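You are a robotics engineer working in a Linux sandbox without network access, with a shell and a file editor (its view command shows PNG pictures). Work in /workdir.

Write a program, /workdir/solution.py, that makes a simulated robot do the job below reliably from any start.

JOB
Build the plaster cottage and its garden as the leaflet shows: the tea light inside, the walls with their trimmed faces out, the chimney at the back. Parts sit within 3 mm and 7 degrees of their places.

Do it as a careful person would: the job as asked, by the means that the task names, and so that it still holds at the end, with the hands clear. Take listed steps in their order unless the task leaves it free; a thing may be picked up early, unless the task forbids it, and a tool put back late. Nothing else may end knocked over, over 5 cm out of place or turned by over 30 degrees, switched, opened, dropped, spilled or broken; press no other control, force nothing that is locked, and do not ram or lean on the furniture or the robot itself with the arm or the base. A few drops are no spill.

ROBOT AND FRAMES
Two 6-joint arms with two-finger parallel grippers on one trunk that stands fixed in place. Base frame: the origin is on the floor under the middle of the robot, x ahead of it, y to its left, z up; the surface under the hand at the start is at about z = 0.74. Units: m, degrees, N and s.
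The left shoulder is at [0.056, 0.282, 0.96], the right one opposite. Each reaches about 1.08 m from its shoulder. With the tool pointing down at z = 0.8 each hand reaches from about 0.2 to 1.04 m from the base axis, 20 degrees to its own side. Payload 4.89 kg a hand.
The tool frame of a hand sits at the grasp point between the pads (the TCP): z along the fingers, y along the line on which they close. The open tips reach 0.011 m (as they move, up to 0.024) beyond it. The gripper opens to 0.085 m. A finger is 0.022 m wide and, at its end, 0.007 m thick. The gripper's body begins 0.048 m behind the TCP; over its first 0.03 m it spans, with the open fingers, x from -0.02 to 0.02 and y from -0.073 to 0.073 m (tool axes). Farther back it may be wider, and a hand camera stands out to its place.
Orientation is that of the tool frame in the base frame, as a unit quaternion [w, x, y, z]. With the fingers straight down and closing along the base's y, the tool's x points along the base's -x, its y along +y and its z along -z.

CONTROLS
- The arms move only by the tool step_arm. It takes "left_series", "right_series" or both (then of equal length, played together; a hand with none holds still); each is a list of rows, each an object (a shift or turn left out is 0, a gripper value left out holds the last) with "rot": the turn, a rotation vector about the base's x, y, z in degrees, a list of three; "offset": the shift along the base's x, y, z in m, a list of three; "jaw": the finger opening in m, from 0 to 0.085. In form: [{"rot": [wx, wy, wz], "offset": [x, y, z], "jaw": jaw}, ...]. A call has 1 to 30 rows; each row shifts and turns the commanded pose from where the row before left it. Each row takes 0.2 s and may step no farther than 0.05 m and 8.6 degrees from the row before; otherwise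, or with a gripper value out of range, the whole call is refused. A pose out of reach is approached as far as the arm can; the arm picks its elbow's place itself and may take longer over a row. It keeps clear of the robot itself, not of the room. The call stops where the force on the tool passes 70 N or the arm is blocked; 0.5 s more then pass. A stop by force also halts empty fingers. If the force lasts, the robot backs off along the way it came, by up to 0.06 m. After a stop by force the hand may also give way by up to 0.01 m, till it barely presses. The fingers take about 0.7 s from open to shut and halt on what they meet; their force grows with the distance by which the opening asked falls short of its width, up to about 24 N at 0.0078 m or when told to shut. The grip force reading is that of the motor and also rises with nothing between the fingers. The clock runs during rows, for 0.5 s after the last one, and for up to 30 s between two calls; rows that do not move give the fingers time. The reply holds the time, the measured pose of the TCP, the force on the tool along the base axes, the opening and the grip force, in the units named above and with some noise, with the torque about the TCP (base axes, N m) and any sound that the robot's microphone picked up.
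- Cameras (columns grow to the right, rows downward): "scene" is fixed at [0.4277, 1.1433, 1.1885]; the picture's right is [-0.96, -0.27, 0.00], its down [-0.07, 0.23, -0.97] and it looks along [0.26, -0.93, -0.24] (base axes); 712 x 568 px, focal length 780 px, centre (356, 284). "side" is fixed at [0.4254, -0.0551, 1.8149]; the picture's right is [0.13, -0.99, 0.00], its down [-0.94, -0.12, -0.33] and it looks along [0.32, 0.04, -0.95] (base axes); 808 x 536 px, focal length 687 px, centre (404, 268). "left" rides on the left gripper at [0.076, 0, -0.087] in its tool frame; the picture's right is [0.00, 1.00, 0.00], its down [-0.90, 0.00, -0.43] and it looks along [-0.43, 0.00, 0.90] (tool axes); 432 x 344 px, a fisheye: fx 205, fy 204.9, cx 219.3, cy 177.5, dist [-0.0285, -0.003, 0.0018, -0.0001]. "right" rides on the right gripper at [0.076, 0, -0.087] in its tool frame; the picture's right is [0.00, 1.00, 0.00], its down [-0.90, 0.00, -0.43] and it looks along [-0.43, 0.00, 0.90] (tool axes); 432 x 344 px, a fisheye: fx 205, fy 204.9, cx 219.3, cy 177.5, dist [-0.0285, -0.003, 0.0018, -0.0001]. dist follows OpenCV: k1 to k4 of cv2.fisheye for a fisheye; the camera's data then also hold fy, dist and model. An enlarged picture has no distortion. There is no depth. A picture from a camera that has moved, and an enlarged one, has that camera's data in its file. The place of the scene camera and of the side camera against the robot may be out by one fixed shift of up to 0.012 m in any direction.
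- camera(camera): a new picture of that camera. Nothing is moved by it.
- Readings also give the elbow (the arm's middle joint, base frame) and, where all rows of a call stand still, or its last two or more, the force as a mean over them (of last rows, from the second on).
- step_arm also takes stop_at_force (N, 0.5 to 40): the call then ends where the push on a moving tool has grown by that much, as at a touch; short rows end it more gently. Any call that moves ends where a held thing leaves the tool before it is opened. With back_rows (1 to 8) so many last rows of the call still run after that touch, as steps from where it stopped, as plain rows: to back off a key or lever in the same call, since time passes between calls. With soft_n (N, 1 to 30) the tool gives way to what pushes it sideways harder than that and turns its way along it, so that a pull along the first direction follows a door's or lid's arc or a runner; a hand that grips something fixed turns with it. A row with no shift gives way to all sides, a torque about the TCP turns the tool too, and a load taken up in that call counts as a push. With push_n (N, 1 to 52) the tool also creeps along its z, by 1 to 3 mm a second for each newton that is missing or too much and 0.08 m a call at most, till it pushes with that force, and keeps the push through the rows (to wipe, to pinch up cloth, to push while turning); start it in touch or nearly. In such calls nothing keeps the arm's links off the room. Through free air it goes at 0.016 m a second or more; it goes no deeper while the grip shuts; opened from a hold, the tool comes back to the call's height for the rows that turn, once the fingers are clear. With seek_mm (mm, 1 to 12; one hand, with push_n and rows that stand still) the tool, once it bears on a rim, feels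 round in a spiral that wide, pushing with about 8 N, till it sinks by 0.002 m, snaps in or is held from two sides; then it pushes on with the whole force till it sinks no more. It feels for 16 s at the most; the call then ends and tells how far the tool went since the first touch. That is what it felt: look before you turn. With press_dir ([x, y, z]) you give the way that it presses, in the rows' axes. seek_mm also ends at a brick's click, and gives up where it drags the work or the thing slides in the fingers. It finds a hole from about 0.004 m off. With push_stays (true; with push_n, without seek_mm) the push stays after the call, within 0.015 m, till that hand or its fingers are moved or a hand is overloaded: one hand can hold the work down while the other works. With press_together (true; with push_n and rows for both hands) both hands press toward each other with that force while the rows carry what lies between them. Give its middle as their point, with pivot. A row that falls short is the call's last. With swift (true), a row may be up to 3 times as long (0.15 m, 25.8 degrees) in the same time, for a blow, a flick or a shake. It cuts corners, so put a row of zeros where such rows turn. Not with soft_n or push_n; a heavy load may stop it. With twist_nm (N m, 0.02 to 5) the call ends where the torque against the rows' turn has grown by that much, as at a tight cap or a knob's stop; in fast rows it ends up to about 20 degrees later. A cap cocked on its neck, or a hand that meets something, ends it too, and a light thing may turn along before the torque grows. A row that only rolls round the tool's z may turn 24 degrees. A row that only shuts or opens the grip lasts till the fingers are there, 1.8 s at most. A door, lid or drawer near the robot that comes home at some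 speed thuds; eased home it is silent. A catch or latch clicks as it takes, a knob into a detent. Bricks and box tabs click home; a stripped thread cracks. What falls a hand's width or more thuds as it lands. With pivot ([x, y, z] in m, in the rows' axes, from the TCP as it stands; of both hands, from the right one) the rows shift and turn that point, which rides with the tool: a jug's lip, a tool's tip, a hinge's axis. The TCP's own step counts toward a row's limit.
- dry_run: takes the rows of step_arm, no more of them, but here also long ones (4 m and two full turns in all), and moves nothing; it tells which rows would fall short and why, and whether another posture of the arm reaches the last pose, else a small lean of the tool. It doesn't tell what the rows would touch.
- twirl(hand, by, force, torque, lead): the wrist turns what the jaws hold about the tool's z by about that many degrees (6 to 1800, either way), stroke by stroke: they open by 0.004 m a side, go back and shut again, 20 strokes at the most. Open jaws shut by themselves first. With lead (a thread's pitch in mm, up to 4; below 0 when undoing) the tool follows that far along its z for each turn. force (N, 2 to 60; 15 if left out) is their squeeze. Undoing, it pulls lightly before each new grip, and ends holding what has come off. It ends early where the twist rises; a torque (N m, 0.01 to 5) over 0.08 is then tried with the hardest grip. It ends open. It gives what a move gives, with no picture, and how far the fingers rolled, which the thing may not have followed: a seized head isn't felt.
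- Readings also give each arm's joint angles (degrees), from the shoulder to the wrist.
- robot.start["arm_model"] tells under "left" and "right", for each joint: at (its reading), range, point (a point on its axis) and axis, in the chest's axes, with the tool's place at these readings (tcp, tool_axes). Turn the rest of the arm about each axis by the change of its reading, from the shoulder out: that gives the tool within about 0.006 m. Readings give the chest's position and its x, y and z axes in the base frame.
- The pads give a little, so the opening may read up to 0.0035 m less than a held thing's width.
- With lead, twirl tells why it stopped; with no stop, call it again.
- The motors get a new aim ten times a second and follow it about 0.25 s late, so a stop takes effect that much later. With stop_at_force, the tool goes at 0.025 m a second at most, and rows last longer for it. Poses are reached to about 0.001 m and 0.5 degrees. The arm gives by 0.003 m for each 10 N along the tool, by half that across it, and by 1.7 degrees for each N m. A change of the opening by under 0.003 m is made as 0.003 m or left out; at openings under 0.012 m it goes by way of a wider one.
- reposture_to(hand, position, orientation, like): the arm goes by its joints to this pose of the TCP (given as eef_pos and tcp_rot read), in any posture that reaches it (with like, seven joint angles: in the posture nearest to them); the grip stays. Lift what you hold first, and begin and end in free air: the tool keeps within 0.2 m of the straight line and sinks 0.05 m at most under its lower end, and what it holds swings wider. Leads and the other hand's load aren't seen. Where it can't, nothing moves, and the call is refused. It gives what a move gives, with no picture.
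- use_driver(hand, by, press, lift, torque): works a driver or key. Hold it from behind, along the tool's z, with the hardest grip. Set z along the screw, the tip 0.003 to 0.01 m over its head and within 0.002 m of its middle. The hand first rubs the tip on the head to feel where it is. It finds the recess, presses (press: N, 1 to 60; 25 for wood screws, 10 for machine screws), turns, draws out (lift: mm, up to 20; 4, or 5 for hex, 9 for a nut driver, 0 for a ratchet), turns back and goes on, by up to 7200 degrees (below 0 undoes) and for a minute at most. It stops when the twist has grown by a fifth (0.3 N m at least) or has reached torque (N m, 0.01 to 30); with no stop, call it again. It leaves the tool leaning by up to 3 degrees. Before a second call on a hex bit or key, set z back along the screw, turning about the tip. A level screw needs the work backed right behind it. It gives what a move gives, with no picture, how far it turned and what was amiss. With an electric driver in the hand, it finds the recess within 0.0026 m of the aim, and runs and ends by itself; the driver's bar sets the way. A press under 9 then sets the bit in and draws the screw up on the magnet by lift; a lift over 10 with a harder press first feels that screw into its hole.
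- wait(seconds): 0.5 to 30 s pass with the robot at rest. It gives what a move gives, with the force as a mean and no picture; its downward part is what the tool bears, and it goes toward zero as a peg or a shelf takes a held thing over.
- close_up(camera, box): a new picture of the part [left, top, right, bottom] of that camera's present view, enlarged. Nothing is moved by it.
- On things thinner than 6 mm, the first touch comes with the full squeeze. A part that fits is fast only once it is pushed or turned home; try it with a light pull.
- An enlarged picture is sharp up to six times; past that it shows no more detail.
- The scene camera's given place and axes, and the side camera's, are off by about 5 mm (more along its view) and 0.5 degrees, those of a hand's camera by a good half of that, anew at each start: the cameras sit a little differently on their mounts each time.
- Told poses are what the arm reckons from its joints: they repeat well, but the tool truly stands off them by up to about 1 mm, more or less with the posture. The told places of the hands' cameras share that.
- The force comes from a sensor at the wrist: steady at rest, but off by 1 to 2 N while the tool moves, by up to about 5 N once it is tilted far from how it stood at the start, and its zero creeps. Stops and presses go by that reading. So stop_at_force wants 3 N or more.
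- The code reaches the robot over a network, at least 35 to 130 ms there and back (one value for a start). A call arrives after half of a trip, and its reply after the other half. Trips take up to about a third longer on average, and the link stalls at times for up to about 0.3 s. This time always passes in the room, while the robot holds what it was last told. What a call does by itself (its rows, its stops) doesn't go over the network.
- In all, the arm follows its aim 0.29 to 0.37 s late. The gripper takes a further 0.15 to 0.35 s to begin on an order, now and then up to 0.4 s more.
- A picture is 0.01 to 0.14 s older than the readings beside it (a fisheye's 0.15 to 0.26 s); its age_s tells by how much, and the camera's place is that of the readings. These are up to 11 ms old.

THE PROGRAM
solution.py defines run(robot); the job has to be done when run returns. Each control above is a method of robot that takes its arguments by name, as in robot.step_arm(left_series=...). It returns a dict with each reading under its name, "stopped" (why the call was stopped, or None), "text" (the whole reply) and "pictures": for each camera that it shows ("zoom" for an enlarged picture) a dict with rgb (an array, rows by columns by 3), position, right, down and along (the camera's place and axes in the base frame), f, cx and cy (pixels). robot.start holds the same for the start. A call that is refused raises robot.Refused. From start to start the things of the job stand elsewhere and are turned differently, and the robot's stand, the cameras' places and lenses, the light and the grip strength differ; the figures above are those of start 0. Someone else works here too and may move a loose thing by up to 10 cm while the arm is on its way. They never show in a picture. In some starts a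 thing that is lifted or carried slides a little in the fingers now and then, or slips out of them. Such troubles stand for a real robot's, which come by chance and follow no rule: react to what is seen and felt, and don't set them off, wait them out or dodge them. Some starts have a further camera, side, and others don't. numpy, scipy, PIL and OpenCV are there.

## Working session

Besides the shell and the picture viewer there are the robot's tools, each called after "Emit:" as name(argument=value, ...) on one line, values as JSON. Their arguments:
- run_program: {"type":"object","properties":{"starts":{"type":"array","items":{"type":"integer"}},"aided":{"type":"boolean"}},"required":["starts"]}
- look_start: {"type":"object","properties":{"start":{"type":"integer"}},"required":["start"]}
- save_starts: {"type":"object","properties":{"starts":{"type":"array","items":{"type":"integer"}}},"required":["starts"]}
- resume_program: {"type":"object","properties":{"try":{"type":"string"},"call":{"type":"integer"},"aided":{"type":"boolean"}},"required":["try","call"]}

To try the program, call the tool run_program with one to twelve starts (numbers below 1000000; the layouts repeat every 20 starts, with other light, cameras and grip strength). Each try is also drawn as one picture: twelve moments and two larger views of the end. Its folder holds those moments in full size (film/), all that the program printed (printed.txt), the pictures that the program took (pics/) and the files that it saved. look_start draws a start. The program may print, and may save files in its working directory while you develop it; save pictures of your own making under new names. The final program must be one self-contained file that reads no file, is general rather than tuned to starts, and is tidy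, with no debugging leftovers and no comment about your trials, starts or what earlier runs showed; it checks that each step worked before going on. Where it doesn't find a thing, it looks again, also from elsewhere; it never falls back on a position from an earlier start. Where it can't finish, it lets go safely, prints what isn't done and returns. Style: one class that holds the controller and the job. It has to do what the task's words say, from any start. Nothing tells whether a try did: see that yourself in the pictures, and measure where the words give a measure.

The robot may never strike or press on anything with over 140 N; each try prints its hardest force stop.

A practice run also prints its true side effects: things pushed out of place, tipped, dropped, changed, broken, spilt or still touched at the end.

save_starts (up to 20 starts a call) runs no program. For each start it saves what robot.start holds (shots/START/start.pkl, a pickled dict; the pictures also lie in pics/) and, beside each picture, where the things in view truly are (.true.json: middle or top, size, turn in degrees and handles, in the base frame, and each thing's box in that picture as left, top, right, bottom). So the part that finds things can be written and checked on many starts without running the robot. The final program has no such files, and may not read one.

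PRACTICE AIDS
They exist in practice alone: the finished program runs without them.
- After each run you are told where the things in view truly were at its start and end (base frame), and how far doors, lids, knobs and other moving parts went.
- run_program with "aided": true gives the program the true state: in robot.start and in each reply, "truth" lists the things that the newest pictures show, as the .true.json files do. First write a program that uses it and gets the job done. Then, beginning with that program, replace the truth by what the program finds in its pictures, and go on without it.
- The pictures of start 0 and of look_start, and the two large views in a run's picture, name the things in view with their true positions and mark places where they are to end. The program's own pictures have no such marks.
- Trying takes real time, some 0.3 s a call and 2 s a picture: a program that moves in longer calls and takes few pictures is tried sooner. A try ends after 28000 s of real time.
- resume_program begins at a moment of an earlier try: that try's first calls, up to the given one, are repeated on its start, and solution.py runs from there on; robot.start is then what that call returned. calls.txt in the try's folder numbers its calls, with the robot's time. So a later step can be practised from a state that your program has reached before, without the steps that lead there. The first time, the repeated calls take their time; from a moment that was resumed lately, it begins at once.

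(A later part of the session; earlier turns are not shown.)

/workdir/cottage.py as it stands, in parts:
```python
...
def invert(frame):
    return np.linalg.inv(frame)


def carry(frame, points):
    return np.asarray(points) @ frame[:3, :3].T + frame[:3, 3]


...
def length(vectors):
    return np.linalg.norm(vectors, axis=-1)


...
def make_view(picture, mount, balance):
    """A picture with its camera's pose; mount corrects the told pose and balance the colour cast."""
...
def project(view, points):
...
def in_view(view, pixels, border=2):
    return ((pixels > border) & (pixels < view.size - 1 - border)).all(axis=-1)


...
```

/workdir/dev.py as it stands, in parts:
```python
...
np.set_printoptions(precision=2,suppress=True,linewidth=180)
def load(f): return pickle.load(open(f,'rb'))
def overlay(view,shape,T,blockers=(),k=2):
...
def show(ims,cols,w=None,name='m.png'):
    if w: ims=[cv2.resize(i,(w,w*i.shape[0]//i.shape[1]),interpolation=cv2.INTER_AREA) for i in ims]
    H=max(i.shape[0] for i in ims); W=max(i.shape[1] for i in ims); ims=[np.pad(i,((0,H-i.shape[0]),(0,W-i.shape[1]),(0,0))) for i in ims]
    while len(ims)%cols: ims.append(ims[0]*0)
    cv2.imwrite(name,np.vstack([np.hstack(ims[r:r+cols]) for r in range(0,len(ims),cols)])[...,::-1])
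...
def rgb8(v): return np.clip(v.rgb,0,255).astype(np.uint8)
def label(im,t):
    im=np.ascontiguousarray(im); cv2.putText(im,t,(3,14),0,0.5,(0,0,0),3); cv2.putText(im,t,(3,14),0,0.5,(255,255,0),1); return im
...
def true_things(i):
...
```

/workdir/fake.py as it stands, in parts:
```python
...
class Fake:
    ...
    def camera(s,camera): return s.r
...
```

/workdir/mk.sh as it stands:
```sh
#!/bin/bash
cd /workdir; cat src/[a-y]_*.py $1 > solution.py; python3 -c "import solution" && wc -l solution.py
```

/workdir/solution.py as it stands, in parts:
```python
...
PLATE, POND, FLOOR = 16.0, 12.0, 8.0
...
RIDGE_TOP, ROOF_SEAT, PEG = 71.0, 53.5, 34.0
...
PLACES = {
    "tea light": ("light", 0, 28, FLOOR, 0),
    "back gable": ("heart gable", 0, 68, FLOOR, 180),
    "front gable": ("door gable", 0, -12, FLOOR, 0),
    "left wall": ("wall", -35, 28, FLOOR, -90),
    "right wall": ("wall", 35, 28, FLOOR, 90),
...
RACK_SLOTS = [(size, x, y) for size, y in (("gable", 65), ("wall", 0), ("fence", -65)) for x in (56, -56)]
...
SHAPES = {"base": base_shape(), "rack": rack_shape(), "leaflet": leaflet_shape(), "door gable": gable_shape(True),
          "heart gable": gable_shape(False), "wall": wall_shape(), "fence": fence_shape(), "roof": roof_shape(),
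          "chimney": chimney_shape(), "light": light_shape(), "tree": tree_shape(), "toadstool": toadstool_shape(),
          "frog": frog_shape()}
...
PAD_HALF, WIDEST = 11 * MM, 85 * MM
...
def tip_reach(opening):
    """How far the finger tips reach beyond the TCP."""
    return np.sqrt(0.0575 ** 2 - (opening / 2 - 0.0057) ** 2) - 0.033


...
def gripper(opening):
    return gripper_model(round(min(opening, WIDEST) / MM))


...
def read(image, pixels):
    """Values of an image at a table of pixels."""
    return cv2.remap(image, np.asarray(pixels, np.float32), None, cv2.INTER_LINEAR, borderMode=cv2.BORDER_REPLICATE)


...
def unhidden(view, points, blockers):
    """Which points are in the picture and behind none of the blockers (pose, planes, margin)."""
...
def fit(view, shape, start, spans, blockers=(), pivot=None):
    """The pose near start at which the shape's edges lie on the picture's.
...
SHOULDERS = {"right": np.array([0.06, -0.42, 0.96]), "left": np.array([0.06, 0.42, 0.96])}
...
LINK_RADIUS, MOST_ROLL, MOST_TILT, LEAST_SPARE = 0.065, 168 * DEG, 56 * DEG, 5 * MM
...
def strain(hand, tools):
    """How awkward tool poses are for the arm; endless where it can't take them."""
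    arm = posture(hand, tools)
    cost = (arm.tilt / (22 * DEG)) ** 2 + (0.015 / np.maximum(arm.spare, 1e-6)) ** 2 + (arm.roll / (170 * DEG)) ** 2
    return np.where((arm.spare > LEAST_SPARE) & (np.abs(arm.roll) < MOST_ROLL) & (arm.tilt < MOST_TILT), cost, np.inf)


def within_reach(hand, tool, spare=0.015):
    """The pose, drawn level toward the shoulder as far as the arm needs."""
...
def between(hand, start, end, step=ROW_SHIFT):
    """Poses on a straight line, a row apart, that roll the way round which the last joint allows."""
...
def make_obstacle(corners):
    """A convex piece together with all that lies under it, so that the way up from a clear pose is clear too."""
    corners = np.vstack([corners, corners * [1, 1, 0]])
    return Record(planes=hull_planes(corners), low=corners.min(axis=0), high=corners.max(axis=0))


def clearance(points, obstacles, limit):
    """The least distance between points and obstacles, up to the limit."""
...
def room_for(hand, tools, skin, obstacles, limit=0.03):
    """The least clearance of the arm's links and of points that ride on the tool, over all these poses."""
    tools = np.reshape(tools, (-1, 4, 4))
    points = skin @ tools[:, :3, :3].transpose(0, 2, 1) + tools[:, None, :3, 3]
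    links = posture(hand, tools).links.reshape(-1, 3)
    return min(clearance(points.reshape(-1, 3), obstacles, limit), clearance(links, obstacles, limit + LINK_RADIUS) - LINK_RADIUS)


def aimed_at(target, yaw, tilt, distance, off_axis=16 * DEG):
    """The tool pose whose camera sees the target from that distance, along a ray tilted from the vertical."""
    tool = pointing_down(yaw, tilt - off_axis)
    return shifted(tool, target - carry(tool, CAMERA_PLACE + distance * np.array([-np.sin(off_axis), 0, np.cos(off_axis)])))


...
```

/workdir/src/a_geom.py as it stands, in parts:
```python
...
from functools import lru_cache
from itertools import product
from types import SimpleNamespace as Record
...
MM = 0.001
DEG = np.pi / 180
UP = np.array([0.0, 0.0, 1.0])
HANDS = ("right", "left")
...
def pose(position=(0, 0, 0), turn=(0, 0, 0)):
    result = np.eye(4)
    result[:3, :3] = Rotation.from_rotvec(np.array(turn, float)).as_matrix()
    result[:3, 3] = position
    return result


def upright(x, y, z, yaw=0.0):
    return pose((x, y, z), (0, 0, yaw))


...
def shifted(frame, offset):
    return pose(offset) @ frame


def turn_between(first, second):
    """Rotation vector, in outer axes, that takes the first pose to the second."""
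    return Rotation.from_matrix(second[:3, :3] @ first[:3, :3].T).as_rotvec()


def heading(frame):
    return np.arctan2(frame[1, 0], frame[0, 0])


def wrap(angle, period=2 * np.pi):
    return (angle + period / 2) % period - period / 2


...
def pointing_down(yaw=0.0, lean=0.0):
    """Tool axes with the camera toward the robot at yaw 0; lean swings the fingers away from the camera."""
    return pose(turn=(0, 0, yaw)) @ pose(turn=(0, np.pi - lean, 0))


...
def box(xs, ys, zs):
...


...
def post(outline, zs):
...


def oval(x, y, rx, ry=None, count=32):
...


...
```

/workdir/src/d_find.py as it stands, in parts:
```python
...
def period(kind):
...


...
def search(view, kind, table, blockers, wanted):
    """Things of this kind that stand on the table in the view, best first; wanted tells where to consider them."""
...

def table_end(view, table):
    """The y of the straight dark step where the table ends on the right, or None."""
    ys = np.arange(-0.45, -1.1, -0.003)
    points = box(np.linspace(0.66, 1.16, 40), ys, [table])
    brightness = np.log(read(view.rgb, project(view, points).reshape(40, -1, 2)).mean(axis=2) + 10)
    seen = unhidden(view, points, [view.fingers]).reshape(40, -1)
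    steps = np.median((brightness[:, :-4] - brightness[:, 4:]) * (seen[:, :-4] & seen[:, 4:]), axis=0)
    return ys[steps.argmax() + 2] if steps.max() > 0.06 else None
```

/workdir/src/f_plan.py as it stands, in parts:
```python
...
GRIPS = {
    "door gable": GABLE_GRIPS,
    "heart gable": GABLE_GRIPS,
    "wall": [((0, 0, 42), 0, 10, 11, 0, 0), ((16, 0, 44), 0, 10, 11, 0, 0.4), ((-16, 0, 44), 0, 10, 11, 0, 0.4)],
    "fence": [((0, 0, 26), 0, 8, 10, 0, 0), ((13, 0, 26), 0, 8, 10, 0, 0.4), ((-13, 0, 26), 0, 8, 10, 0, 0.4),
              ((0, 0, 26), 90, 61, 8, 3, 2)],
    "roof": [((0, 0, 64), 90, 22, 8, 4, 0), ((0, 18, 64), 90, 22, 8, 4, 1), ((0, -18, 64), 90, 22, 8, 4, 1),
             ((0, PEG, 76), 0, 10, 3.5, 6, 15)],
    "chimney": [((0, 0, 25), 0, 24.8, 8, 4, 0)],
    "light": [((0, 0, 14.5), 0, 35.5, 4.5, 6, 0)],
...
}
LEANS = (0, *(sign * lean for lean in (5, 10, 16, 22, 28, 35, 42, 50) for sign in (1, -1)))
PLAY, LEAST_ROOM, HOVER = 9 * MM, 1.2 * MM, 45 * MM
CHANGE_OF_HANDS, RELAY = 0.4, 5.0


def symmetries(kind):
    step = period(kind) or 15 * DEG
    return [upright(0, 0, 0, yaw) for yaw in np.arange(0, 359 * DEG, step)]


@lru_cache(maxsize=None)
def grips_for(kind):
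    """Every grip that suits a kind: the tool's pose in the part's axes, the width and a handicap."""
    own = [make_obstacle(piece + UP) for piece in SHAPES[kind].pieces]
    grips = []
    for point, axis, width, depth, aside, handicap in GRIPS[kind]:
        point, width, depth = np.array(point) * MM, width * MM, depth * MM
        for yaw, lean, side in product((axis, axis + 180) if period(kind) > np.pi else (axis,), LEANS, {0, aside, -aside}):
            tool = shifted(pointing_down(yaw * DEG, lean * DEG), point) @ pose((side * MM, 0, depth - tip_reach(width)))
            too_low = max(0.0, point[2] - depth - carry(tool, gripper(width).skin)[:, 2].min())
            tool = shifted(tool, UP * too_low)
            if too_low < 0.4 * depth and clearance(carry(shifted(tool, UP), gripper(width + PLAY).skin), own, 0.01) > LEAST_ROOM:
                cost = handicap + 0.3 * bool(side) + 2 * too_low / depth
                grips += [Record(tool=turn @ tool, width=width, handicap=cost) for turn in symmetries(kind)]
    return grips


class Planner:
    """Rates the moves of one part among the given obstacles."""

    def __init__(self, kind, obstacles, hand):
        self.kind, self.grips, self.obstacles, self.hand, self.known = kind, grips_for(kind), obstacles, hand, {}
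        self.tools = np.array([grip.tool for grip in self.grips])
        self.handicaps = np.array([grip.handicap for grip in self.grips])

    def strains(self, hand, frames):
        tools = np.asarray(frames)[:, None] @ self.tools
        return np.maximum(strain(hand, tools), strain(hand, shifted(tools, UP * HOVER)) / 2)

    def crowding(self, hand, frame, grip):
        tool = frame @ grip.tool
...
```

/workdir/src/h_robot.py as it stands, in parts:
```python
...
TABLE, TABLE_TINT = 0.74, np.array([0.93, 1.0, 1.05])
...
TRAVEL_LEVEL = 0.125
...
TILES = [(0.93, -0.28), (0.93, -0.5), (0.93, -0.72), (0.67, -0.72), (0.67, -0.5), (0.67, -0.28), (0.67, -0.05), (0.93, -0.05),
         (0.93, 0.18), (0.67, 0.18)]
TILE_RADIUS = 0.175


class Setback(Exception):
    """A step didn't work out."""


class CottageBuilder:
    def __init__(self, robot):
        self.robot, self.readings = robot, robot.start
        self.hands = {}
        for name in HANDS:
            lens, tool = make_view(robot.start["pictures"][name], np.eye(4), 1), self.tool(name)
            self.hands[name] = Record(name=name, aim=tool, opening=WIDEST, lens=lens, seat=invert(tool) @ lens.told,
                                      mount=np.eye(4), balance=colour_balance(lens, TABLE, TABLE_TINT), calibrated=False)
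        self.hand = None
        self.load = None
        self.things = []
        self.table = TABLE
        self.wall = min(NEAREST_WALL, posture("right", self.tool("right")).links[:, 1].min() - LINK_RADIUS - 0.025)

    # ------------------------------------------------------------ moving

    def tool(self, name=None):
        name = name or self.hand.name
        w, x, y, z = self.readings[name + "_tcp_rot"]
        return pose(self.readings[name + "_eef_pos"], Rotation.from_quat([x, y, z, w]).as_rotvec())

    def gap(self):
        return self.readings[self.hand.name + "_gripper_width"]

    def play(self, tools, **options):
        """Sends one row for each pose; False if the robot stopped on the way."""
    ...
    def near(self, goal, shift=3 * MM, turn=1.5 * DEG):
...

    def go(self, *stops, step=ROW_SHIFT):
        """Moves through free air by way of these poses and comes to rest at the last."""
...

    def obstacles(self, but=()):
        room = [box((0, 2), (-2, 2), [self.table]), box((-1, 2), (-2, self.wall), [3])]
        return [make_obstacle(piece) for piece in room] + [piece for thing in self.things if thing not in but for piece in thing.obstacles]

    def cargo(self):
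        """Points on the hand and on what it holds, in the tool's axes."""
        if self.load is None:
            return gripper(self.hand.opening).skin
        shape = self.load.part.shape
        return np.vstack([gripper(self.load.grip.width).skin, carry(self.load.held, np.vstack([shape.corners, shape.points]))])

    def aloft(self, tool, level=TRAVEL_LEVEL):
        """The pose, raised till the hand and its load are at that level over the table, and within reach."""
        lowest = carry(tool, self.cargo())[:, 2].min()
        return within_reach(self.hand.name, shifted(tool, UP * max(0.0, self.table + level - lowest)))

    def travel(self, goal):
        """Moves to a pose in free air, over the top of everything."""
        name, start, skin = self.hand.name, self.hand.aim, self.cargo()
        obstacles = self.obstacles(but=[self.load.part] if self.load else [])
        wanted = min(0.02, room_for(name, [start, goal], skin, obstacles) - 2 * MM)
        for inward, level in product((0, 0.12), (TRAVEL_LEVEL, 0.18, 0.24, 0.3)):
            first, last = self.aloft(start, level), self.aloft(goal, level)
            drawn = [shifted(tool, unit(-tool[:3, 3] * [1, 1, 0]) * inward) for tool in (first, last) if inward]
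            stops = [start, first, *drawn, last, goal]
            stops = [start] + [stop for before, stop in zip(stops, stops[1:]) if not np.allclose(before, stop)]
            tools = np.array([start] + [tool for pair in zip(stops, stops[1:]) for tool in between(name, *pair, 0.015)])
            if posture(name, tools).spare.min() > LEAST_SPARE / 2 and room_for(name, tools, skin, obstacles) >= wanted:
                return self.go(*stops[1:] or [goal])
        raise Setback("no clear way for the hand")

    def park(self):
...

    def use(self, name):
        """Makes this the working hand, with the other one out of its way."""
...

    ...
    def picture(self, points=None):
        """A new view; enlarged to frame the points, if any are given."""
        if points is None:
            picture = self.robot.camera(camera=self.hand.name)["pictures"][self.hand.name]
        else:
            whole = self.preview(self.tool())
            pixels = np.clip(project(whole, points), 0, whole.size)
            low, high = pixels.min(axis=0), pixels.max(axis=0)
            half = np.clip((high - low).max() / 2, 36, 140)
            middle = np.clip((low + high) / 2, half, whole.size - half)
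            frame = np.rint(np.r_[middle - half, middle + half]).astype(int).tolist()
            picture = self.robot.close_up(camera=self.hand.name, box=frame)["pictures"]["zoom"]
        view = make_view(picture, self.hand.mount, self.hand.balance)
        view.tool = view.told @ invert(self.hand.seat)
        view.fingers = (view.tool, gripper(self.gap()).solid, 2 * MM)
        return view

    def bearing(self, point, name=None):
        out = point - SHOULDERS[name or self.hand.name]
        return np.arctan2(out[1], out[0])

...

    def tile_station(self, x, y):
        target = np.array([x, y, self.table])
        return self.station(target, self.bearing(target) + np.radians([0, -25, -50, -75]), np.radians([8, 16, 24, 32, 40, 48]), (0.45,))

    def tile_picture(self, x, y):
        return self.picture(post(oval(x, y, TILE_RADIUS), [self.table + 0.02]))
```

```bash
cd /workdir && ls runs/004_start0/*.pkl runs/006_start0/*.pkl | xargs -n1 basename | tr '\n' ' '; cat > t17.py <<'E'
from dev import *
T=true_things(0); F=[B for k,B in T if k=='fence']; ims=[]
for f in sorted(glob.glob('runs/00[46]_start0/*.pkl')):
    p=load(f); p=p.get('pic',p)
    if 'rgb' not in p: continue
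    v=make_view(p,np.eye(4),1)
    for B in F:
        c=carry(B,[0,0,.024]); u=project(v,c); d=carry(invert(B),v.camera[:3,3]); r=int(v.focal[0]*.04/length(d))
        if in_view(v,u,r) and r>35 and (c-v.camera[:3,3])@v.camera[:3,2]>0 and v.bend is None:
            ims.append((d[1]/length(d),label(cv2.resize(rgb8(v)[int(u[1])-r:int(u[1])+r,int(u[0])-r:int(u[0])+r],(300,300),interpolation=cv2.INTER_CUBIC),f[-12:]+'%.2f'%(d[1]/length(d)))))
ims.sort(key=lambda a:a[0]); print([round(a[0],2) for a in ims]); show([a[1] for a in ims[:3]+ims[-3:]],6)
E
python3 t17.py
```

```text
b00.pkl b01.pkl b02.pkl b03.pkl b04.pkl b05.pkl b06.pkl b07.pkl b08.pkl b09.pkl b10.pkl b11.pkl b12.pkl b13.pkl b14.pkl b15.pkl b16.pkl b17.pkl f000.pkl f010.pkl f025.pkl f040.pkl f060.pkl f085.pkl h_door0.pkl h_door1.pkl h_door2.pkl h_heart0.pkl h_heart1.pkl h_heart2.pkl h_picket0.pkl h_picket1.pkl h_picket2.pkl h_window0.pkl h_window1.pkl h_window2.pkl p_chimney0.pkl p_chimney1.pkl p_chimney2.pkl p_frog0.pkl p_frog1.pkl p_frog2.pkl p_frog3.pkl p_light0.pkl p_light1.pkl p_light2.pkl p_light3.pkl p_roof0.pkl p_roof1.pkl p_roof2.pkl p_roof3.pkl p_toadstool0.pkl p_toadstool1.pkl p_toadstool2.pkl p_toadstool3.pkl p_tree0.pkl p_tree1.pkl p_tree2.pkl p_tree3.pkl r0.pkl r1.pkl r2.pkl r3.pkl r4.pkl s_door.pkl s_heart.pkl s_picket.pkl s_window.pkl t_door0.pkl t_door1.pkl t_door2.pkl t_heart0.pkl t_heart1.pkl t_heart2.pkl t_picket0.pkl t_picket1.pkl t_picket2.pkl t_window0.pkl t_window1.pkl t_window2.pkl L0.pkl k_chimney.pkl k_frog.pkl k_light.pkl k_roof.pkl k_toadstool.pkl k_tree.pkl v_chimney0.pkl v_chimney1.pkl v_chimney2.pkl v_frog0.pkl v_frog1.pkl v_frog2.pkl v_light0.pkl v_light1.pkl v_roof0.pkl v_roof1.pkl v_roof2.pkl v_toadstool0.pkl v_toadstool1.pkl v_tree0.pkl v_tree1.pkl [np.float64(-0.4), np.float64(-0.28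), np.float64(-0.28), np.float64(-0.28), np.float64(-0.27), np.float64(-0.26), np.float64(-0.26), np.float64(-0.26), np.float64(-0.26), np.float64(-0.05), np.float64(-0.04), np.float64(0.02), np.float64(0.03), np.float64(0.03), np.float64(0.03), np.float64(0.18), np.float64(0.19), np.float64(0.2), np.float64(0.2)]
```

View /workdir/m.png

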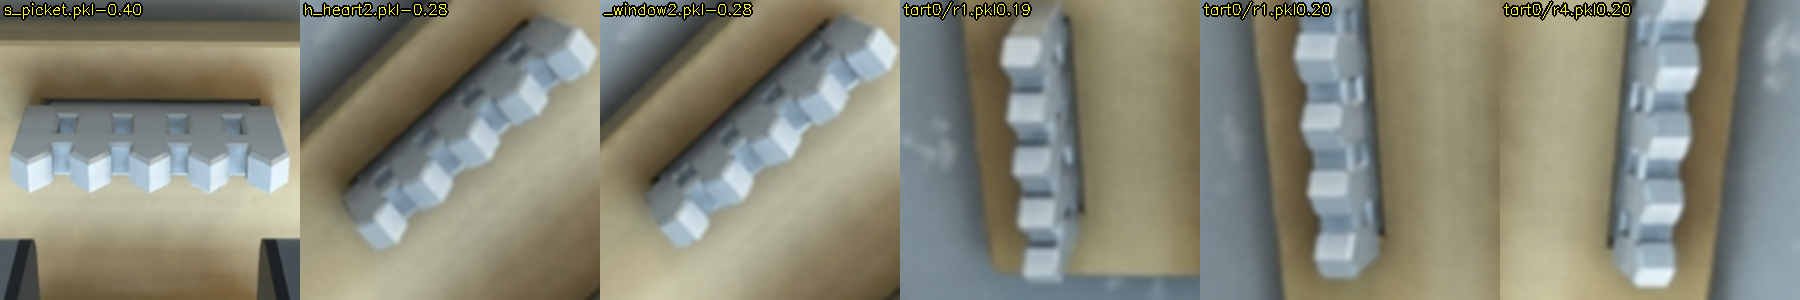

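```bash
cd /workdir && python3 - <<'E'
s=open('src/f_plan.py').read()
s=s.replace(''',
             ((0, PEG, 76), 0, 10, 3.5, 6, 15)],''','],')
a=s.index('LEANS =')
s=s[:a]+'''LEANS = (0, *(sign * lean for lean in (5, 10, 16, 22, 28, 35, 42, 50) for sign in (1, -1)))
# A roof that no square grip reaches is fetched nearer with the pads canted on its ridge.
CANTS = {"roof": (0, 6, -6, 11, -11, 16, -16)}
PLAY, LEAST_ROOM, HOVER = 9 * MM, 1.2 * MM, 45 * MM
CHANGE_OF_HANDS, RELAY = 0.4, 5.0


def symmetries(kind):
    return [upright(0, 0, 0, yaw) for yaw in np.arange(0, 359 * DEG, period(kind) or 15 * DEG)]


@lru_cache(maxsize=None)
def grips_for(kind):
    """Every grip that suits a kind, with the tool's pose in the part's axes."""
    own = [make_obstacle(piece + UP) for piece in SHAPES[kind].pieces]
    grips = []
    for (point, axis, width, depth, aside, handicap), cant in product(GRIPS[kind], CANTS.get(kind, [0])):
        point, width, depth = np.array(point) * MM, width * MM, depth * MM
        opening = width + PLAY + abs(cant) * 0.5 * MM
        yaws = (axis, axis + 180) if period(kind) > np.pi else (axis,)
        for yaw, lean, side in product(yaws, LEANS, [0] if cant else {0, aside, -aside}):
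            tool = upright(*point, yaw * DEG) @ pose(turn=(cant * DEG, 0, 0)) @ pointing_down(0, lean * DEG)
            tool = tool @ pose((side * MM, 0, depth - tip_reach(width)))
            too_low = max(0.0, point[2] - depth - carry(tool, gripper(width).skin)[:, 2].min() - abs(cant) * 0.3 * MM)
            tool = shifted(tool, UP * too_low)
            if too_low < 0.4 * depth and clearance(carry(shifted(tool, UP), gripper(opening).skin), own, 0.01) > LEAST_ROOM:
                cost = handicap + 0.3 * bool(side) + 2 * too_low / depth + abs(cant)
                grips += [Record(tool=turn @ tool, width=width, opening=opening, handicap=cost, canted=bool(cant))
                          for turn in symmetries(kind)]
    return grips


def crowding(scene, hand, frame, grip):
    """The cost of the tight fit among the scene's obstacles when the part is gripped at this pose."""
    tool = frame @ grip.tool
    key = (hand, grip.opening, (np.round(tool, 4) + 0.0).tobytes())
    if key not in scene.known:
        room = room_for(hand, tool, np.vstack([gripper(grip.width).skin, gripper(grip.opening).skin]), scene.obstacles, 0.015)
        scene.known[key] = (3 * MM / room) ** 2 if room > LEAST_ROOM else np.inf
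    return scene.known[key]


def best_move(scene, start, spot, limit):
    """The cheapest hand and grip that take the part from start to the spot, if any costs less than the limit."""
    grips, turns, best = grips_for(scene.kind), symmetries(scene.kind), None
    frames = np.array([start] + [spot.support.pose @ spot.seat @ turn for turn in turns])
    tools = frames[:, None] @ np.array([grip.tool for grip in grips])
    handicaps = np.array([np.inf if grip.canted and spot.place else grip.handicap for grip in grips])
    for hand in HANDS:
        strains = np.maximum(strain(hand, tools), strain(hand, shifted(tools, UP * HOVER)) / 2)
        bounds = strains[0] + strains[1:] + handicaps + CHANGE_OF_HANDS * (hand != scene.hand)
        for j, k in zip(*np.unravel_index(np.argsort(bounds, axis=None), bounds.shape)):
            if not bounds[j, k] < limit:
                break
            cost = bounds[j, k] + crowding(scene, hand, start, grips[k])
            if cost < limit:
                cost += crowding(scene, hand, frames[j + 1], grips[k])
            if cost < limit:
                best, limit = Record(hand=hand, grip=grips[k], spot=spot, seat=spot.seat @ turns[j], cost=cost), cost
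    return best


def first_move(scene, start, spot, rests):
    """The move to the spot, or to one of the resting spots where two moves are much easier than one."""
    best = best_move(scene, start, spot, np.inf)
    limit = (best.cost if best else 200) - RELAY
    for rest in rests if limit > 0 else ():
        second = best_move(scene, rest.support.pose @ rest.seat, spot, limit)
        first = second and best_move(scene, start, rest, limit - second.cost)
        if first:
            best, limit = first, first.cost + second.cost
            best.cost = limit + RELAY
    return best
'''
open('src/f_plan.py','w').write(s)

s=open('src/d_find.py').read()
s=s.replace('''def table_end(''','''def rack_contents(view, frame, blockers):
    """The rack's pose, turned the right way round, and the kind and fit of the panel in each slot."""
    options = []
    for rack, gables in product((frame, frame @ upright(0, 0, 0, np.pi)), permutations(("door gable", "heart gable"))):
        kinds = (*gables, "wall", "wall", "fence", "fence")
        slots = [rack @ upright(x * MM, y * MM, FLOOR * MM) for _, x, y in RACK_SLOTS]
        panels = []
        for k, (kind, slot) in enumerate(zip(kinds, slots)):
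            others = [(slots[j], SHAPES[kinds[j]].solid, 2 * MM) for j in range(len(slots)) if j != k]
            tries = [judge(view, kind, slot @ upright(0, 0, 0, yaw), 2 * MM, 2 * DEG, blockers + others)
                     for yaw in ((0,) if kind == "fence" else (0, np.pi))]
            panels.append((kind, max(tries, key=lambda found: found.merit)))
        options.append((sum(found.merit for _, found in panels), rack, panels))
    return max(options, key=lambda option: option[0])[1:]


def table_end(''')
open('src/d_find.py','w').write(s)
s=open('src/a_geom.py').read()
s=s.replace("from itertools import product","from itertools import permutations, product")
open('src/a_geom.py','w').write(s)

s=open('src/h_robot.py').read()
s=s.replace('''TILE_RADIUS = 0.175
''','''TILE_RADIUS = 0.175
KIT = ("leaflet", "base", "rack", "roof", "tree", "tree", "toadstool", "frog", "light", "chimney")
FURNISHINGS = ("leaflet", "base", "rack")
SURE, LIKELY = 0.5, 0.3
TOUCH = 4.0
# How far above its seat (mm) a part begins to enter its place, where that isn't the depth of a slot.
ENTRIES = {"roof": 14, "chimney": 9, "frog": 4}
BETWEEN_GABLES = 60 * MM
NUDGES = [(0, 0), (0, 0), (0.9, 0), (-0.9, 0), (0, 0.9), (0, -0.9), (1, 1), (-1, -1), (1, -1), (-1, 1)]
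ATTEMPTS = 6
''')
s=s.replace('''        self.things = []
        self.table = TABLE
''','''        self.things = []
        self.table = Record(pose=upright(0, 0, TABLE), kind="table")
        for kind in KIT:
            self.add(kind)
        self.leaflet, self.base, self.rack = self.things[:3]
''')
s=s.replace('''    # ------------------------------------------------------------ moving
''','''    # ------------------------------------------------------------ what is known of the things

    @property
    def level(self):
        return self.table.pose[2, 3]

    def add(self, kind, frame=None, support=None):
        thing = Record(kind=kind, shape=SHAPES[kind], pose=None, support=support, place=None, lost=True, obstacles=[])
        self.things.append(thing)
        if frame is not None:
            self.settle(thing, frame)

    def settle(self, thing, frame):
        """Notes a thing's pose; what stands on it goes with it."""
        for other in self.things:
            if other.support is thing:
                self.settle(other, frame @ invert(thing.pose) @ other.pose)
        touchable = UP * 2 * MM * (thing is self.base)
        thing.pose, thing.lost = frame, False
        thing.obstacles = [make_obstacle(carry(frame, piece) - touchable) for piece in thing.shape.pieces]

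    def obstacles(self, but=None):
        room = [box((0, 2), (-2, 2), [self.level]), box((-1, 2), (-2, self.wall), [3])]
        standing = [thing for thing in self.things if thing is not but and not (self.load and thing is self.load.part)]
        return [make_obstacle(piece) for piece in room] + [piece for thing in standing for piece in thing.obstacles]

    def blockers(self, view, but=None):
        return [view.fingers] + [(thing.pose, thing.shape.solid, 1.5 * MM) for thing in self.things if thing is not but and not thing.lost]

    # ------------------------------------------------------------ moving
''')
a=s.index('    def obstacles(self, but=()):'); b=s.index('    def cargo(self)')
s=s[:a]+'''    def trim(self, goal):
        """Steers by the measured pose till the tool stands closely at the goal."""
        self.go(goal, step=0.02)
        for _ in range(4):
            if self.near(goal, 0.25 * MM, 0.25 * DEG):
                break
            self.play([self.hand.aim @ invert(self.tool()) @ goal])
        self.hand.aim = goal

    def feel(self, goal, step):
        """Moves straight toward the goal; False if something is met on the way."""
        return self.play(between(self.hand.name, self.hand.aim, goal, step), stop_at_force=TOUCH)

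    def set_fingers(self, opening):
        self.hand.opening = opening
        self.play([self.hand.aim])

'''+s[b:]
s=s.replace("self.table + level - lowest","self.level + level - lowest").replace("target = np.array([x, y, self.table])","target = np.array([x, y, self.level])").replace("[self.table + 0.02]","[self.level + 0.02]")
s=s.replace('''    def travel(self, goal):
        """Moves to a pose in free air, over the top of everything."""
        name, start, skin = self.hand.name, self.hand.aim, self.cargo()
        obstacles = self.obstacles(but=[self.load.part] if self.load else [])
''','''    def above(self, tool, least):
        """The nearest pose over this one, at least so much higher, where the hand and its load are well clear."""
        skin, obstacles = self.cargo() if self.load else np.vstack([self.cargo(), gripper(WIDEST).skin]), self.obstacles()
        for lift in np.arange(least, 0.16, 0.01):
            raised = within_reach(self.hand.name, shifted(tool, UP * lift), LEAST_SPARE)
            if clearance(carry(raised, skin), obstacles, 0.02) > 0.011:
                break
        return raised

    def rise(self, least=0.02):
        self.go(self.above(self.hand.aim, least), step=0.012)

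    def travel(self, goal):
        """Moves to a pose in free air, over the top of everything unless it is close by."""
        name, start, skin, obstacles = self.hand.name, self.hand.aim, self.cargo(), self.obstacles()
        levels = (0, TRAVEL_LEVEL, 0.18, 0.24, 0.3)[int(length((goal - start)[:2, 3]) > 0.08):]
''').replace("product((0, 0.12), (TRAVEL_LEVEL, 0.18, 0.24, 0.3))","product((0, 0.12), levels)")
s=s.replace('''        view.fingers = (view.tool, gripper(self.gap()).solid, 2 * MM)
''','''        view.fingers = (view.tool, gripper(self.gap()).solid, 2 * MM)
        if self.load:
            self.load.part.pose = view.tool @ self.load.held
''')
a=s.index('    def tile_station(')
s=s[:a]
open('src/h_robot.py','w').write(s.rstrip()+'\n')
E
cat > src/i_look.py <<'E'

    def visit(self, target, tilts, distances):
        """Aims the camera at the target, with the other hand if this one can't; False if neither can."""
        for name in sorted(HANDS, key=lambda name: name != self.hand.name)[:1 if self.load else 2]:
            tool = self.station(name, target, np.radians([0, 25, -25, 50, -50, 80, -80]), np.radians(tilts), distances)
            if tool is not None:
                self.use(name)
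                if not self.load:
                    self.hand.opening = WIDEST
                self.travel(tool)
                return True
        return False

    def calibrate(self, thing):
        """Finds how the working hand's camera truly sits, from several views of a thing; returns the last view."""
        target = carry(thing.pose, UP * PLATE * MM)
        square = wrap(heading(thing.pose) + np.pi / 2 - self.bearing(self.hand.name, target), np.pi) / DEG
        views = []
        for yaws, tilts, distance in (((-80, -60), (16, 28), 0.24), ((0,), (16, 28), 0.38), ((80, 60), (16, 28), 0.24),
                                      ((square, square / 2), (36, 44), 0.29)):
            tool = self.station(self.hand.name, target, np.radians(yaws), np.radians(tilts), (distance, distance + 0.04))
            if tool is not None:
                self.travel(tool)
                views.append(self.picture(carry(thing.pose, np.vstack([thing.shape.corners * 1.1, (0, 0, 0.1)]))))
        mount, frame, count = calibrate(views, thing.shape, thing.pose, self.hand.mount, TABLE, [self.blockers(view, thing) for view in views])
        if count < 3:
            thing.lost = True
            raise Setback(f"the {thing.kind} isn't where it was")
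        self.hand.mount, self.hand.calibrated = mount, True
        self.settle(thing, frame)
        views[-1].camera = views[-1].told @ mount
        return views[-1]

    def unexplained(self, view, point, thing):
        """Whether a patch of colour at this point may be the thing, given the others that are known."""
        others = [other for other in self.things if other is not thing and not other.lost and other.support is not thing]
        foot = np.array([[*point[:2], self.level + 5 * MM]])
        return (0.4 < point[0] < 1.3 and self.wall < point[1] < 0.42
                and clearance(foot, [piece for other in others for piece in other.obstacles], 0.02) > 8 * MM
                and unhidden(view, point[None], [view.fingers] + [(other.pose, other.shape.solid, 0) for other in others])[0])

    def sighting(self, view, thing):
        """The best sign of a lost thing in the view, or None."""
        blockers = [blocker for blocker in self.blockers(view)
                    if not any(other.support is thing and blocker[0] is other.pose for other in self.things)]
        results = search(view, thing.kind, self.level, blockers, lambda point: self.unexplained(view, point, thing))
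        for found in results:
            found.merit *= min(1.0, found.whole / (0.5 if thing.kind in FURNISHINGS else 0.95)) ** 2
            if thing is self.rack and thing.pose is not None and length(turn_between(thing.pose, found.pose)) > np.pi / 2:
                found.pose = found.pose @ upright(0, 0, 0, np.pi)
        return max(results, key=lambda found: found.merit, default=None)

    def look_for(self, things):
        """Searches the table tile by tile, from where the things were last seen, till none of them is lost."""
        last_seen = [tuple(thing.pose[:2, 3]) for thing in things if thing.lost and thing.pose is not None]
        doubtful = []
        for x, y in last_seen + sorted(TILES, key=lambda tile: length(np.subtract(tile, last_seen[0])) if last_seen else 0):
            lost = [thing for thing in things if thing.lost]
            if not lost:
                break
            y = max(y, self.wall + 0.13)
            if not self.load:
                self.use("left" if y > 0.1 else "right")
            if not self.visit(np.array([x, y, self.level]), (8, 16, 24, 32, 40, 48), (0.45,)):
                continue
            views = {}
            for thing in lost:
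                wide = thing.kind in FURNISHINGS
                if wide not in views:
                    views[wide] = self.picture(None if wide else post(oval(x, y, TILE_RADIUS), [self.level + 0.02]))
                found = self.sighting(views[wide], thing)
                if found and found.merit > SURE:
                    self.settle(thing, found.pose)
                elif found and found.merit > LIKELY:
                    doubtful.append((found, thing, views[wide]))
        for found, thing, view in sorted(doubtful, key=lambda entry: -entry[0].merit):
            if thing.lost and self.unexplained(view, carry(found.pose, thing.shape.middle), thing):
                self.settle(thing, found.pose)

    def find_wall(self):
        if self.visit(np.array([*TILES[0], self.level]), (8, 16), (0.45,)):
            end = table_end(self.picture(), self.level)
            if end is not None:
                self.wall = min(self.wall, end - 0.02)

    def survey(self):
        """Finds whatever is lost or not yet known, and calibrates each hand's camera once."""
        self.look_for([self.base, self.rack] + [self.leaflet] * (not self.hands["right"].calibrated))
        if self.base.lost or self.rack.lost:
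            raise Setback("the base or the rack can't be found")
        if not self.hands["left"].calibrated and not any(thing.support is self.rack for thing in self.things):
            for _, x, y in RACK_SLOTS:
                self.add("door gable", self.rack.pose @ upright(x * MM, y * MM, FLOOR * MM), self.rack)
        if not self.hands["right"].calibrated:
            self.use("right")
            self.calibrate(self.base)
            self.table.pose[2, 3] = self.base.pose[2, 3]
        self.look_for([thing for thing in self.things if thing.kind not in FURNISHINGS])
        if not self.hands["left"].calibrated:
            self.use("left")
            view = self.calibrate(self.rack)
            self.things = [thing for thing in self.things if thing.support is not self.rack]
            frame, panels = rack_contents(view, self.rack.pose, self.blockers(view))
            self.settle(self.rack, frame)
            for kind, found in panels:
                self.add(kind, found.pose, self.rack)

    def confirm(self, view, thing, shift=8 * MM, turn=8 * DEG):
        """Renews a thing's pose from the view; False if it isn't there."""
        found = judge(view, thing.kind, thing.pose, shift, turn, self.blockers(view, thing))
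        if found.merit > LIKELY:
            self.settle(thing, found.pose)
        return found.merit > LIKELY

    def inspect(self, part):
        """Renews a part's pose from close by, and that of the base or rack that it stands on."""
        for tilts in ((16, 26, 36, 46), (4, 30, 42)):
            middle = carry(part.pose, part.shape.middle)
            if not self.visit(middle, tilts, np.array([0.16, 0.2, 0.25]) + part.shape.radius):
                break
            reach = part.shape.radius + (0.05 if part.support else 0.015)
            view = self.picture(middle + box(*[(-reach * 0.7, reach * 0.7)] * 3))
            if part.support and not self.confirm(view, part.support, 8 * MM, 3 * DEG):
                continue
            if self.confirm(view, part, *((3 * MM, 4 * DEG) if part.support else ())):
                return
        lost = part.support or part
        lost.lost = True
        raise Setback(f"the {lost.kind} isn't where it was")
E
python3 - <<'E'
s=open('/workdir/src/h_robot.py').read()
a=s.index('    def bearing(')
s=s[:a]+'''    @staticmethod
    def bearing(name, point):
        out = point - SHOULDERS[name]
        return np.arctan2(out[1], out[0])

    def station(self, name, target, yaws, tilts, distances):
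        """The easiest pose from which a hand's camera is aimed at the target, or None; yaws count from the arm's bearing."""
        tools = np.array([aimed_at(target, *choice) for choice in product(self.bearing(name, target) + yaws, tilts, distances)])
        costs = strain(name, tools)
        skin, obstacles = self.cargo() if self.load else gripper(WIDEST).skin, self.obstacles()
        for k in np.argsort(costs, kind="stable")[:np.isfinite(costs).sum()]:
            if room_for(name, tools[k], skin, obstacles) > 0.02:
                return tools[k]
        return None
'''
open('/workdir/src/h_robot.py','w').write(s)
E
cat > src/j_job.py <<'E'

    # ------------------------------------------------------------ moving one part

    def placed(self, name):
        return next((thing for thing in self.things if thing.place == name), None)

    def spot(self, name):
        """A place of the leaflet, as a seat on what bears it."""
        kind, x, y, z, yaw = PLACES[name]
        entry = ENTRIES.get(kind, PLATE - FLOOR) * MM
        if kind == "chimney":
            return Record(place=name, support=self.placed("roof"), seat=upright(0, PEG * MM, RIDGE_TOP * MM), entry=entry)
        outward = pose((0, -0.4 * MM * kind.endswith("gable"), 0))
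        return Record(place=name, support=self.base, seat=upright(x * MM, y * MM, z * MM, yaw * DEG) @ outward, entry=entry)

    def rests(self, part):
        """Spots where a part can be set down for another grip: a free slot of the rack, or free table."""
        slots = [(x * MM, y * MM, FLOOR * MM) for size, x, y in RACK_SLOTS if part.kind.endswith(size)]
        if slots:
            others = np.array([thing.pose[:3, 3] for thing in self.things if thing is not part and not thing.lost])
            return [Record(place=None, support=self.rack, seat=upright(*slot, yaw), entry=(PLATE - FLOOR) * MM)
                    for slot in slots if length(others - carry(self.rack.pose, slot)).min() > 0.02 for yaw in (0, np.pi)]
        known = np.vstack([carry(thing.pose, thing.shape.corners) for thing in self.things if thing.pose is not None])
        obstacles, radius = self.obstacles(part)[1:], part.shape.radius
        grid = box(np.arange(known[:, 0].min() + radius + 0.01, 0.96, 0.025), np.arange(-0.55, 0.25, 0.025), [self.level + 5 * MM])
        rooms = np.array([clearance(point[None], obstacles, radius + 0.06) - radius for point in grid])
        chosen = []
        for k in np.argsort(length(grid[:, :2] - (0.7, -0.25)) - 5 * rooms):
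            if rooms[k] > 0.01 and len(chosen) < 3 and all(length(grid[k] - point) > 0.1 for point in chosen):
                chosen.append(grid[k])
        return [Record(place=None, support=self.table, seat=upright(x, y, 0, yaw), entry=0.0)
                for x, y, _ in chosen for yaw in np.arange(0, period(part.kind) or DEG, 30 * DEG)]

    def plan(self, name):
        """The part for a place and its next move."""
        kind, options = PLACES[name][0], []
        for part in self.things:
            if part.kind == kind and not part.place and not part.lost:
                scene = Record(kind=kind, obstacles=self.obstacles(part), hand=self.hand.name, known={})
                move = first_move(scene, part.pose, self.spot(name), self.rests(part))
                if move:
                    options.append((part, move))
        if not options:
            raise Setback(f"no {kind} can be reached")
        return min(options, key=lambda option: option[1].cost)

    def take(self, part, grip):
        """Grips a part, notes how it sits in the fingers and lifts it clear."""
        tool = part.pose @ grip.tool
        self.hand.opening = grip.opening
        self.travel(self.above(tool, 0.02))
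        self.trim(self.hand.aim)
        if not self.feel(shifted(tool, UP * 3 * MM), 5 * MM):
            raise Setback(f"the fingers met something on the way to the {part.kind}")
        self.trim(tool)
        self.set_fingers(0.0)
        if abs(self.gap() - grip.width) > 4 * MM:
            self.set_fingers(grip.opening)
            raise Setback(f"the grip on the {part.kind} failed")
        self.load = Record(part=part, grip=grip, held=invert(grip.tool), bias=np.eye(4))
        part.support = None
        view = self.picture(carry(self.tool() @ self.load.held, part.shape.corners * 1.2))
        standing = judge(view, part.kind, part.pose, 3 * MM, 3 * DEG, self.blockers(view, part))
        if standing.share > LIKELY:
            self.load.held = invert(view.tool) @ standing.pose
        self.load.bias = invert(self.seen_in_hand(view).pose) @ view.tool @ self.load.held
        self.rise(0.022)

    def seen_in_hand(self, view):
        """Fits the held part, which can slide and turn between the pads."""
        load = self.load
        pads = view.tool @ pose((0, 0, tip_reach(load.grip.width) - 8 * MM))
        start = view.tool @ load.held @ invert(load.bias)
        return fit(view, load.part.shape, start, [6 * MM, 0, 8 * MM, 0, 10 * DEG, 0], [view.fingers], pads)

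    def check_load(self, view):
        """Renews how the part sits in the fingers."""
        if abs(self.gap() - self.load.grip.width) > 5 * MM:
            raise Setback(f"the {self.load.part.kind} slipped out")
        found = self.seen_in_hand(view)
        if found.share > LIKELY:
            self.load.held = invert(view.tool) @ found.pose @ self.load.bias
            self.load.part.pose = view.tool @ self.load.held

    def sight(self, move, shift):
        """One picture of the held part and its seat; renews both. False if the support isn't there."""
        support, part = move.spot.support, self.load.part
        goal = support.pose @ move.seat
        reach = part.shape.radius + 0.04
        view = self.picture(np.vstack([carry(self.tool() @ self.load.held, part.shape.corners),
                                       post(oval(*goal[:2, 3], reach), [goal[2, 3]])]))
        self.check_load(view)
        return support is self.table or self.confirm(view, support, shift, shift / 0.15)

    def put(self, move):
        """Carries the held part to its seat, feels it home and lets go."""
        support, part, entry = move.spot.support, self.load.part, move.spot.entry
        narrows = BETWEEN_GABLES if part.kind == "wall" and move.spot.place else entry

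        def over(height, nudge=(0, 0)):
            return shifted(support.pose @ move.seat @ pose((*np.multiply(nudge, MM), 0)), UP * height) @ invert(self.load.held)

        self.travel(self.above(self.aloft(over(narrows)), 0))
        if not self.sight(move, 8 * MM):
            support.lost = True
            raise Setback(f"the {support.kind} isn't where it was")
        self.go(within_reach(self.hand.name, over(narrows + 0.03), LEAST_SPARE), over(narrows + 8 * MM), step=0.03)
        for nudge in NUDGES:
            self.sight(move, 3 * MM)
            self.trim(over(narrows + 2.5 * MM, nudge))
            if narrows == entry or (self.feel(over(narrows - 6 * MM, nudge), 1.5 * MM) and self.feel(over(entry + 2.5 * MM, nudge), 4 * MM)):
                self.feel(over(-3 * MM, nudge), 1.2 * MM)
            short = (self.tool() - over(0))[2, 3]
            if short < max(2.5 * MM, min(entry / 2, 4 * MM)):
                break
            self.go(over(narrows + 8 * MM), step=0.01)
        else:
            raise Setback(f"the {part.kind} doesn't go into its place")
        self.set_fingers(move.grip.opening)
        self.load = None
        part.support = None if support is self.table else support
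        self.settle(part, support.pose @ move.seat)
        self.rise()

    def misfit(self, part, spot):
        """How far a part is from its seat, as a share of what is allowed."""
        off = invert(spot.support.pose @ spot.seat) @ part.pose
        turn = wrap(heading(off), period(part.kind)) if period(part.kind) else 0.0
        return max(length(off[:3, 3]) / (3 * MM), abs(turn) / (7 * DEG))

    def fill(self, name):
        """Brings a part to one place of the leaflet and checks that it sits there."""
        for _ in range(5):
            part, move = self.plan(name)
            self.use(move.hand)
            before = part.pose
            self.inspect(part)
            if length((part.pose - before)[:3, 3]) > 5 * MM or length(turn_between(before, part.pose)) > 4 * DEG:
                continue
            self.use(move.hand)
            self.take(part, move.grip)
            self.put(move)
            if move.spot.place:
                self.inspect(part)
                if self.misfit(part, move.spot) < 0.75:
                    part.place = name
                    return
        raise Setback(f"the {name} doesn't come to its place")

    def recover(self):
        """Brings the hand to free air after a setback."""
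        if self.load:
            raise RuntimeError("load")
        self.rise()

    # ------------------------------------------------------------ the whole job

    def build(self):
        self.use("right")
        self.find_wall()
        for name in PLACES:
            for _ in range(ATTEMPTS):
                try:
                    self.survey()
                    self.fill(name)
                    break
                except Setback as setback:
                    print(f"{name}: {setback}")
                    self.recover()
            else:
                break
        self.park()
        missing = [name for name in PLACES if not self.placed(name)]
        print("Not done: " + ", ".join(missing) if missing else "The cottage and its garden are built.")


def run(robot):
    CottageBuilder(robot).build()
E
cat > z_spy.py <<'E'


import pickle,traceback,time
np.set_printoptions(precision=1,suppress=True,linewidth=200)
NAMES={'garden base':'base','panel rack':'rack','door gable':'door gable','heart gable':'heart gable','window wall':'wall','picket fence':'fence','cottage roof':'roof','chimney':'chimney','battery tea light':'light','garden tree':'tree','toadstool':'toadstool','pond frog':'frog','leaflet':'leaflet'}
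LOG=open('log.txt','w',buffering=1)
def log(*a): print(*a,file=LOG)
def desc(T): return np.r_[T[:3,3]*1000,np.cross(UP,T[:3,2])[:2]/DEG,heading(T)/DEG]
def delta(A,B): return np.r_[(B-A)[:3,3]*1000,turn_between(A,B)/DEG]
class Spy:
    def __init__(s,r): s.r=r; s.start=r.start; s.Refused=r.Refused; s.truth=r.start.get('truth'); s.pic=None; s.calls=0
    def __getattr__(s,k):
        def f(**a):
            o=getattr(s.r,k)(**a); s.calls+=1
            if o.get('pictures'): s.pic=list(o['pictures'].values())[0]
            if o.get('truth') is not None: s.truth=o['truth']
            if o.get('stopped'): log('   STOP',s.calls,o['stopped'][:150])
            if 'thud' in o.get('text','') or 'crack' in o.get('text',''): log('   SOUND',o['text'][-300:])
            return o
        return f
_judge=judge
def judge(view,kind,frame,shift,turn,blockers):
    f=_judge(view,kind,frame,shift,turn,blockers); view.last=f; return f
class Saver(CottageBuilder):
    n=0
    def L(s,*a): log(f"{s.readings['t']:.0f}s c{s.robot.calls} {s.hand.name[0] if s.hand else ''}",*a)
    def err(s,kind,T):
        c=carry(T,SHAPES[kind].middle); ts=[t for t in s.robot.truth or [] if NAMES.get(t['name'])==kind]
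        if not ts or kind=='leaflet': return ''
        t=min(ts,key=lambda t:length(c-t['centre']))
        return f"err {(c-t['centre'])*1000} yaw {wrap(heading(T)-t['yaw']*DEG,period(kind) or 1e-9)/DEG:.1f} tilt {t['tilt']}"
    def picture(self,points=None):
        v=super().picture(points); v.n=self.n
        p=dict(self.robot.pic); p.update(truth=self.robot.truth,tool=v.tool,jaw=self.gap(),hand=self.hand.name,balance=self.hand.balance,mount=self.hand.mount,
            things=[(t.kind,t.pose,t.place) for t in self.things if not t.lost],table=self.level,held=(self.load.part.kind,self.load.held) if self.load else None,t=self.readings['t'])
        p['rgb']=cv2.imencode('.png',np.ascontiguousarray(p['rgb']))[1]
        pickle.dump(p,open('v%03d.pkl'%self.n,'wb')); self.n+=1
        return v
    def calibrate(s,thing):
        v=super().calibrate(thing); s.L('calibrated',delta(np.eye(4),s.hand.mount),'z %.4f'%thing.pose[2,3],s.err(thing.kind,thing.pose)); return v
    def sighting(s,view,thing):
        f=super().sighting(view,thing)
        if f and f.merit>.2: s.L(f'v{view.n} sighting',thing.kind,'%.2f'%f.merit,s.err(thing.kind,f.pose))
        return f
    def confirm(s,view,thing,*a):
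        b=thing.pose; r=super().confirm(view,thing,*a); f=view.last
        s.L(f'v{view.n} confirm',thing.kind,f'merit {f.merit:.2f} share {f.share:.2f} n {f.count} d',delta(b,f.pose)[[0,1,5]],s.err(thing.kind,f.pose)); return r
    def plan(s,name):
        p,m=super().plan(name); s.L('== PLAN',name,m.hand,'relay' if not m.spot.place else '',f'cost {m.cost:.1f}',desc(m.grip.tool),'at',desc(p.pose)[[0,1,5]]); return p,m
    def trim(s,goal):
        c=s.robot.calls; super().trim(goal); s.L('  trim',s.robot.calls-c,delta(goal,s.tool()))
    def feel(s,goal,step):
        r=super().feel(goal,step); s.L('  feel',r,delta(goal,s.tool()),np.array(s.readings[s.hand.name+'_force'])); return r
    def seen_in_hand(s,view):
        f=super().seen_in_hand(view); s.L(f'v{view.n}   in hand share {f.share:.2f} n {f.count}',f.change[[0,2,4]]/[MM,MM,DEG],'held-nominal',delta(np.eye(4),s.load.grip.tool@s.load.held),'gap %.1f'%(s.gap()*1000),s.err(s.load.part.kind,f.pose@s.load.bias)); return f
    def misfit(s,part,spot):
        r=super().misfit(part,spot); s.L('misfit %.2f'%r,desc(invert(spot.support.pose@spot.seat)@part.pose)); return r
    def recover(s):
        s.L('RECOVER',traceback.format_exc().splitlines()[-1]); super().recover()
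def run(robot):
    b=Saver(Spy(robot))
    try: b.build()
    except Exception: log(traceback.format_exc()); print(traceback.format_exc()[-600:])
    b.L('END')
E
sed -i "s/^def load(f): return pickle.load(open(f,'rb'))/def load(f):\n    p=pickle.load(open(f,'rb'))\n    if 'rgb' in p and p['rgb'].ndim<3: p['rgb']=cv2.imdecode(p['rgb'],1)\n    return p/" dev.py; ./mk.sh z_spy.py; python3 -m pyflakes solution.py 2>&1 | head
```

```text
1486 solution.py
python3.13: No module named pyflakes
```

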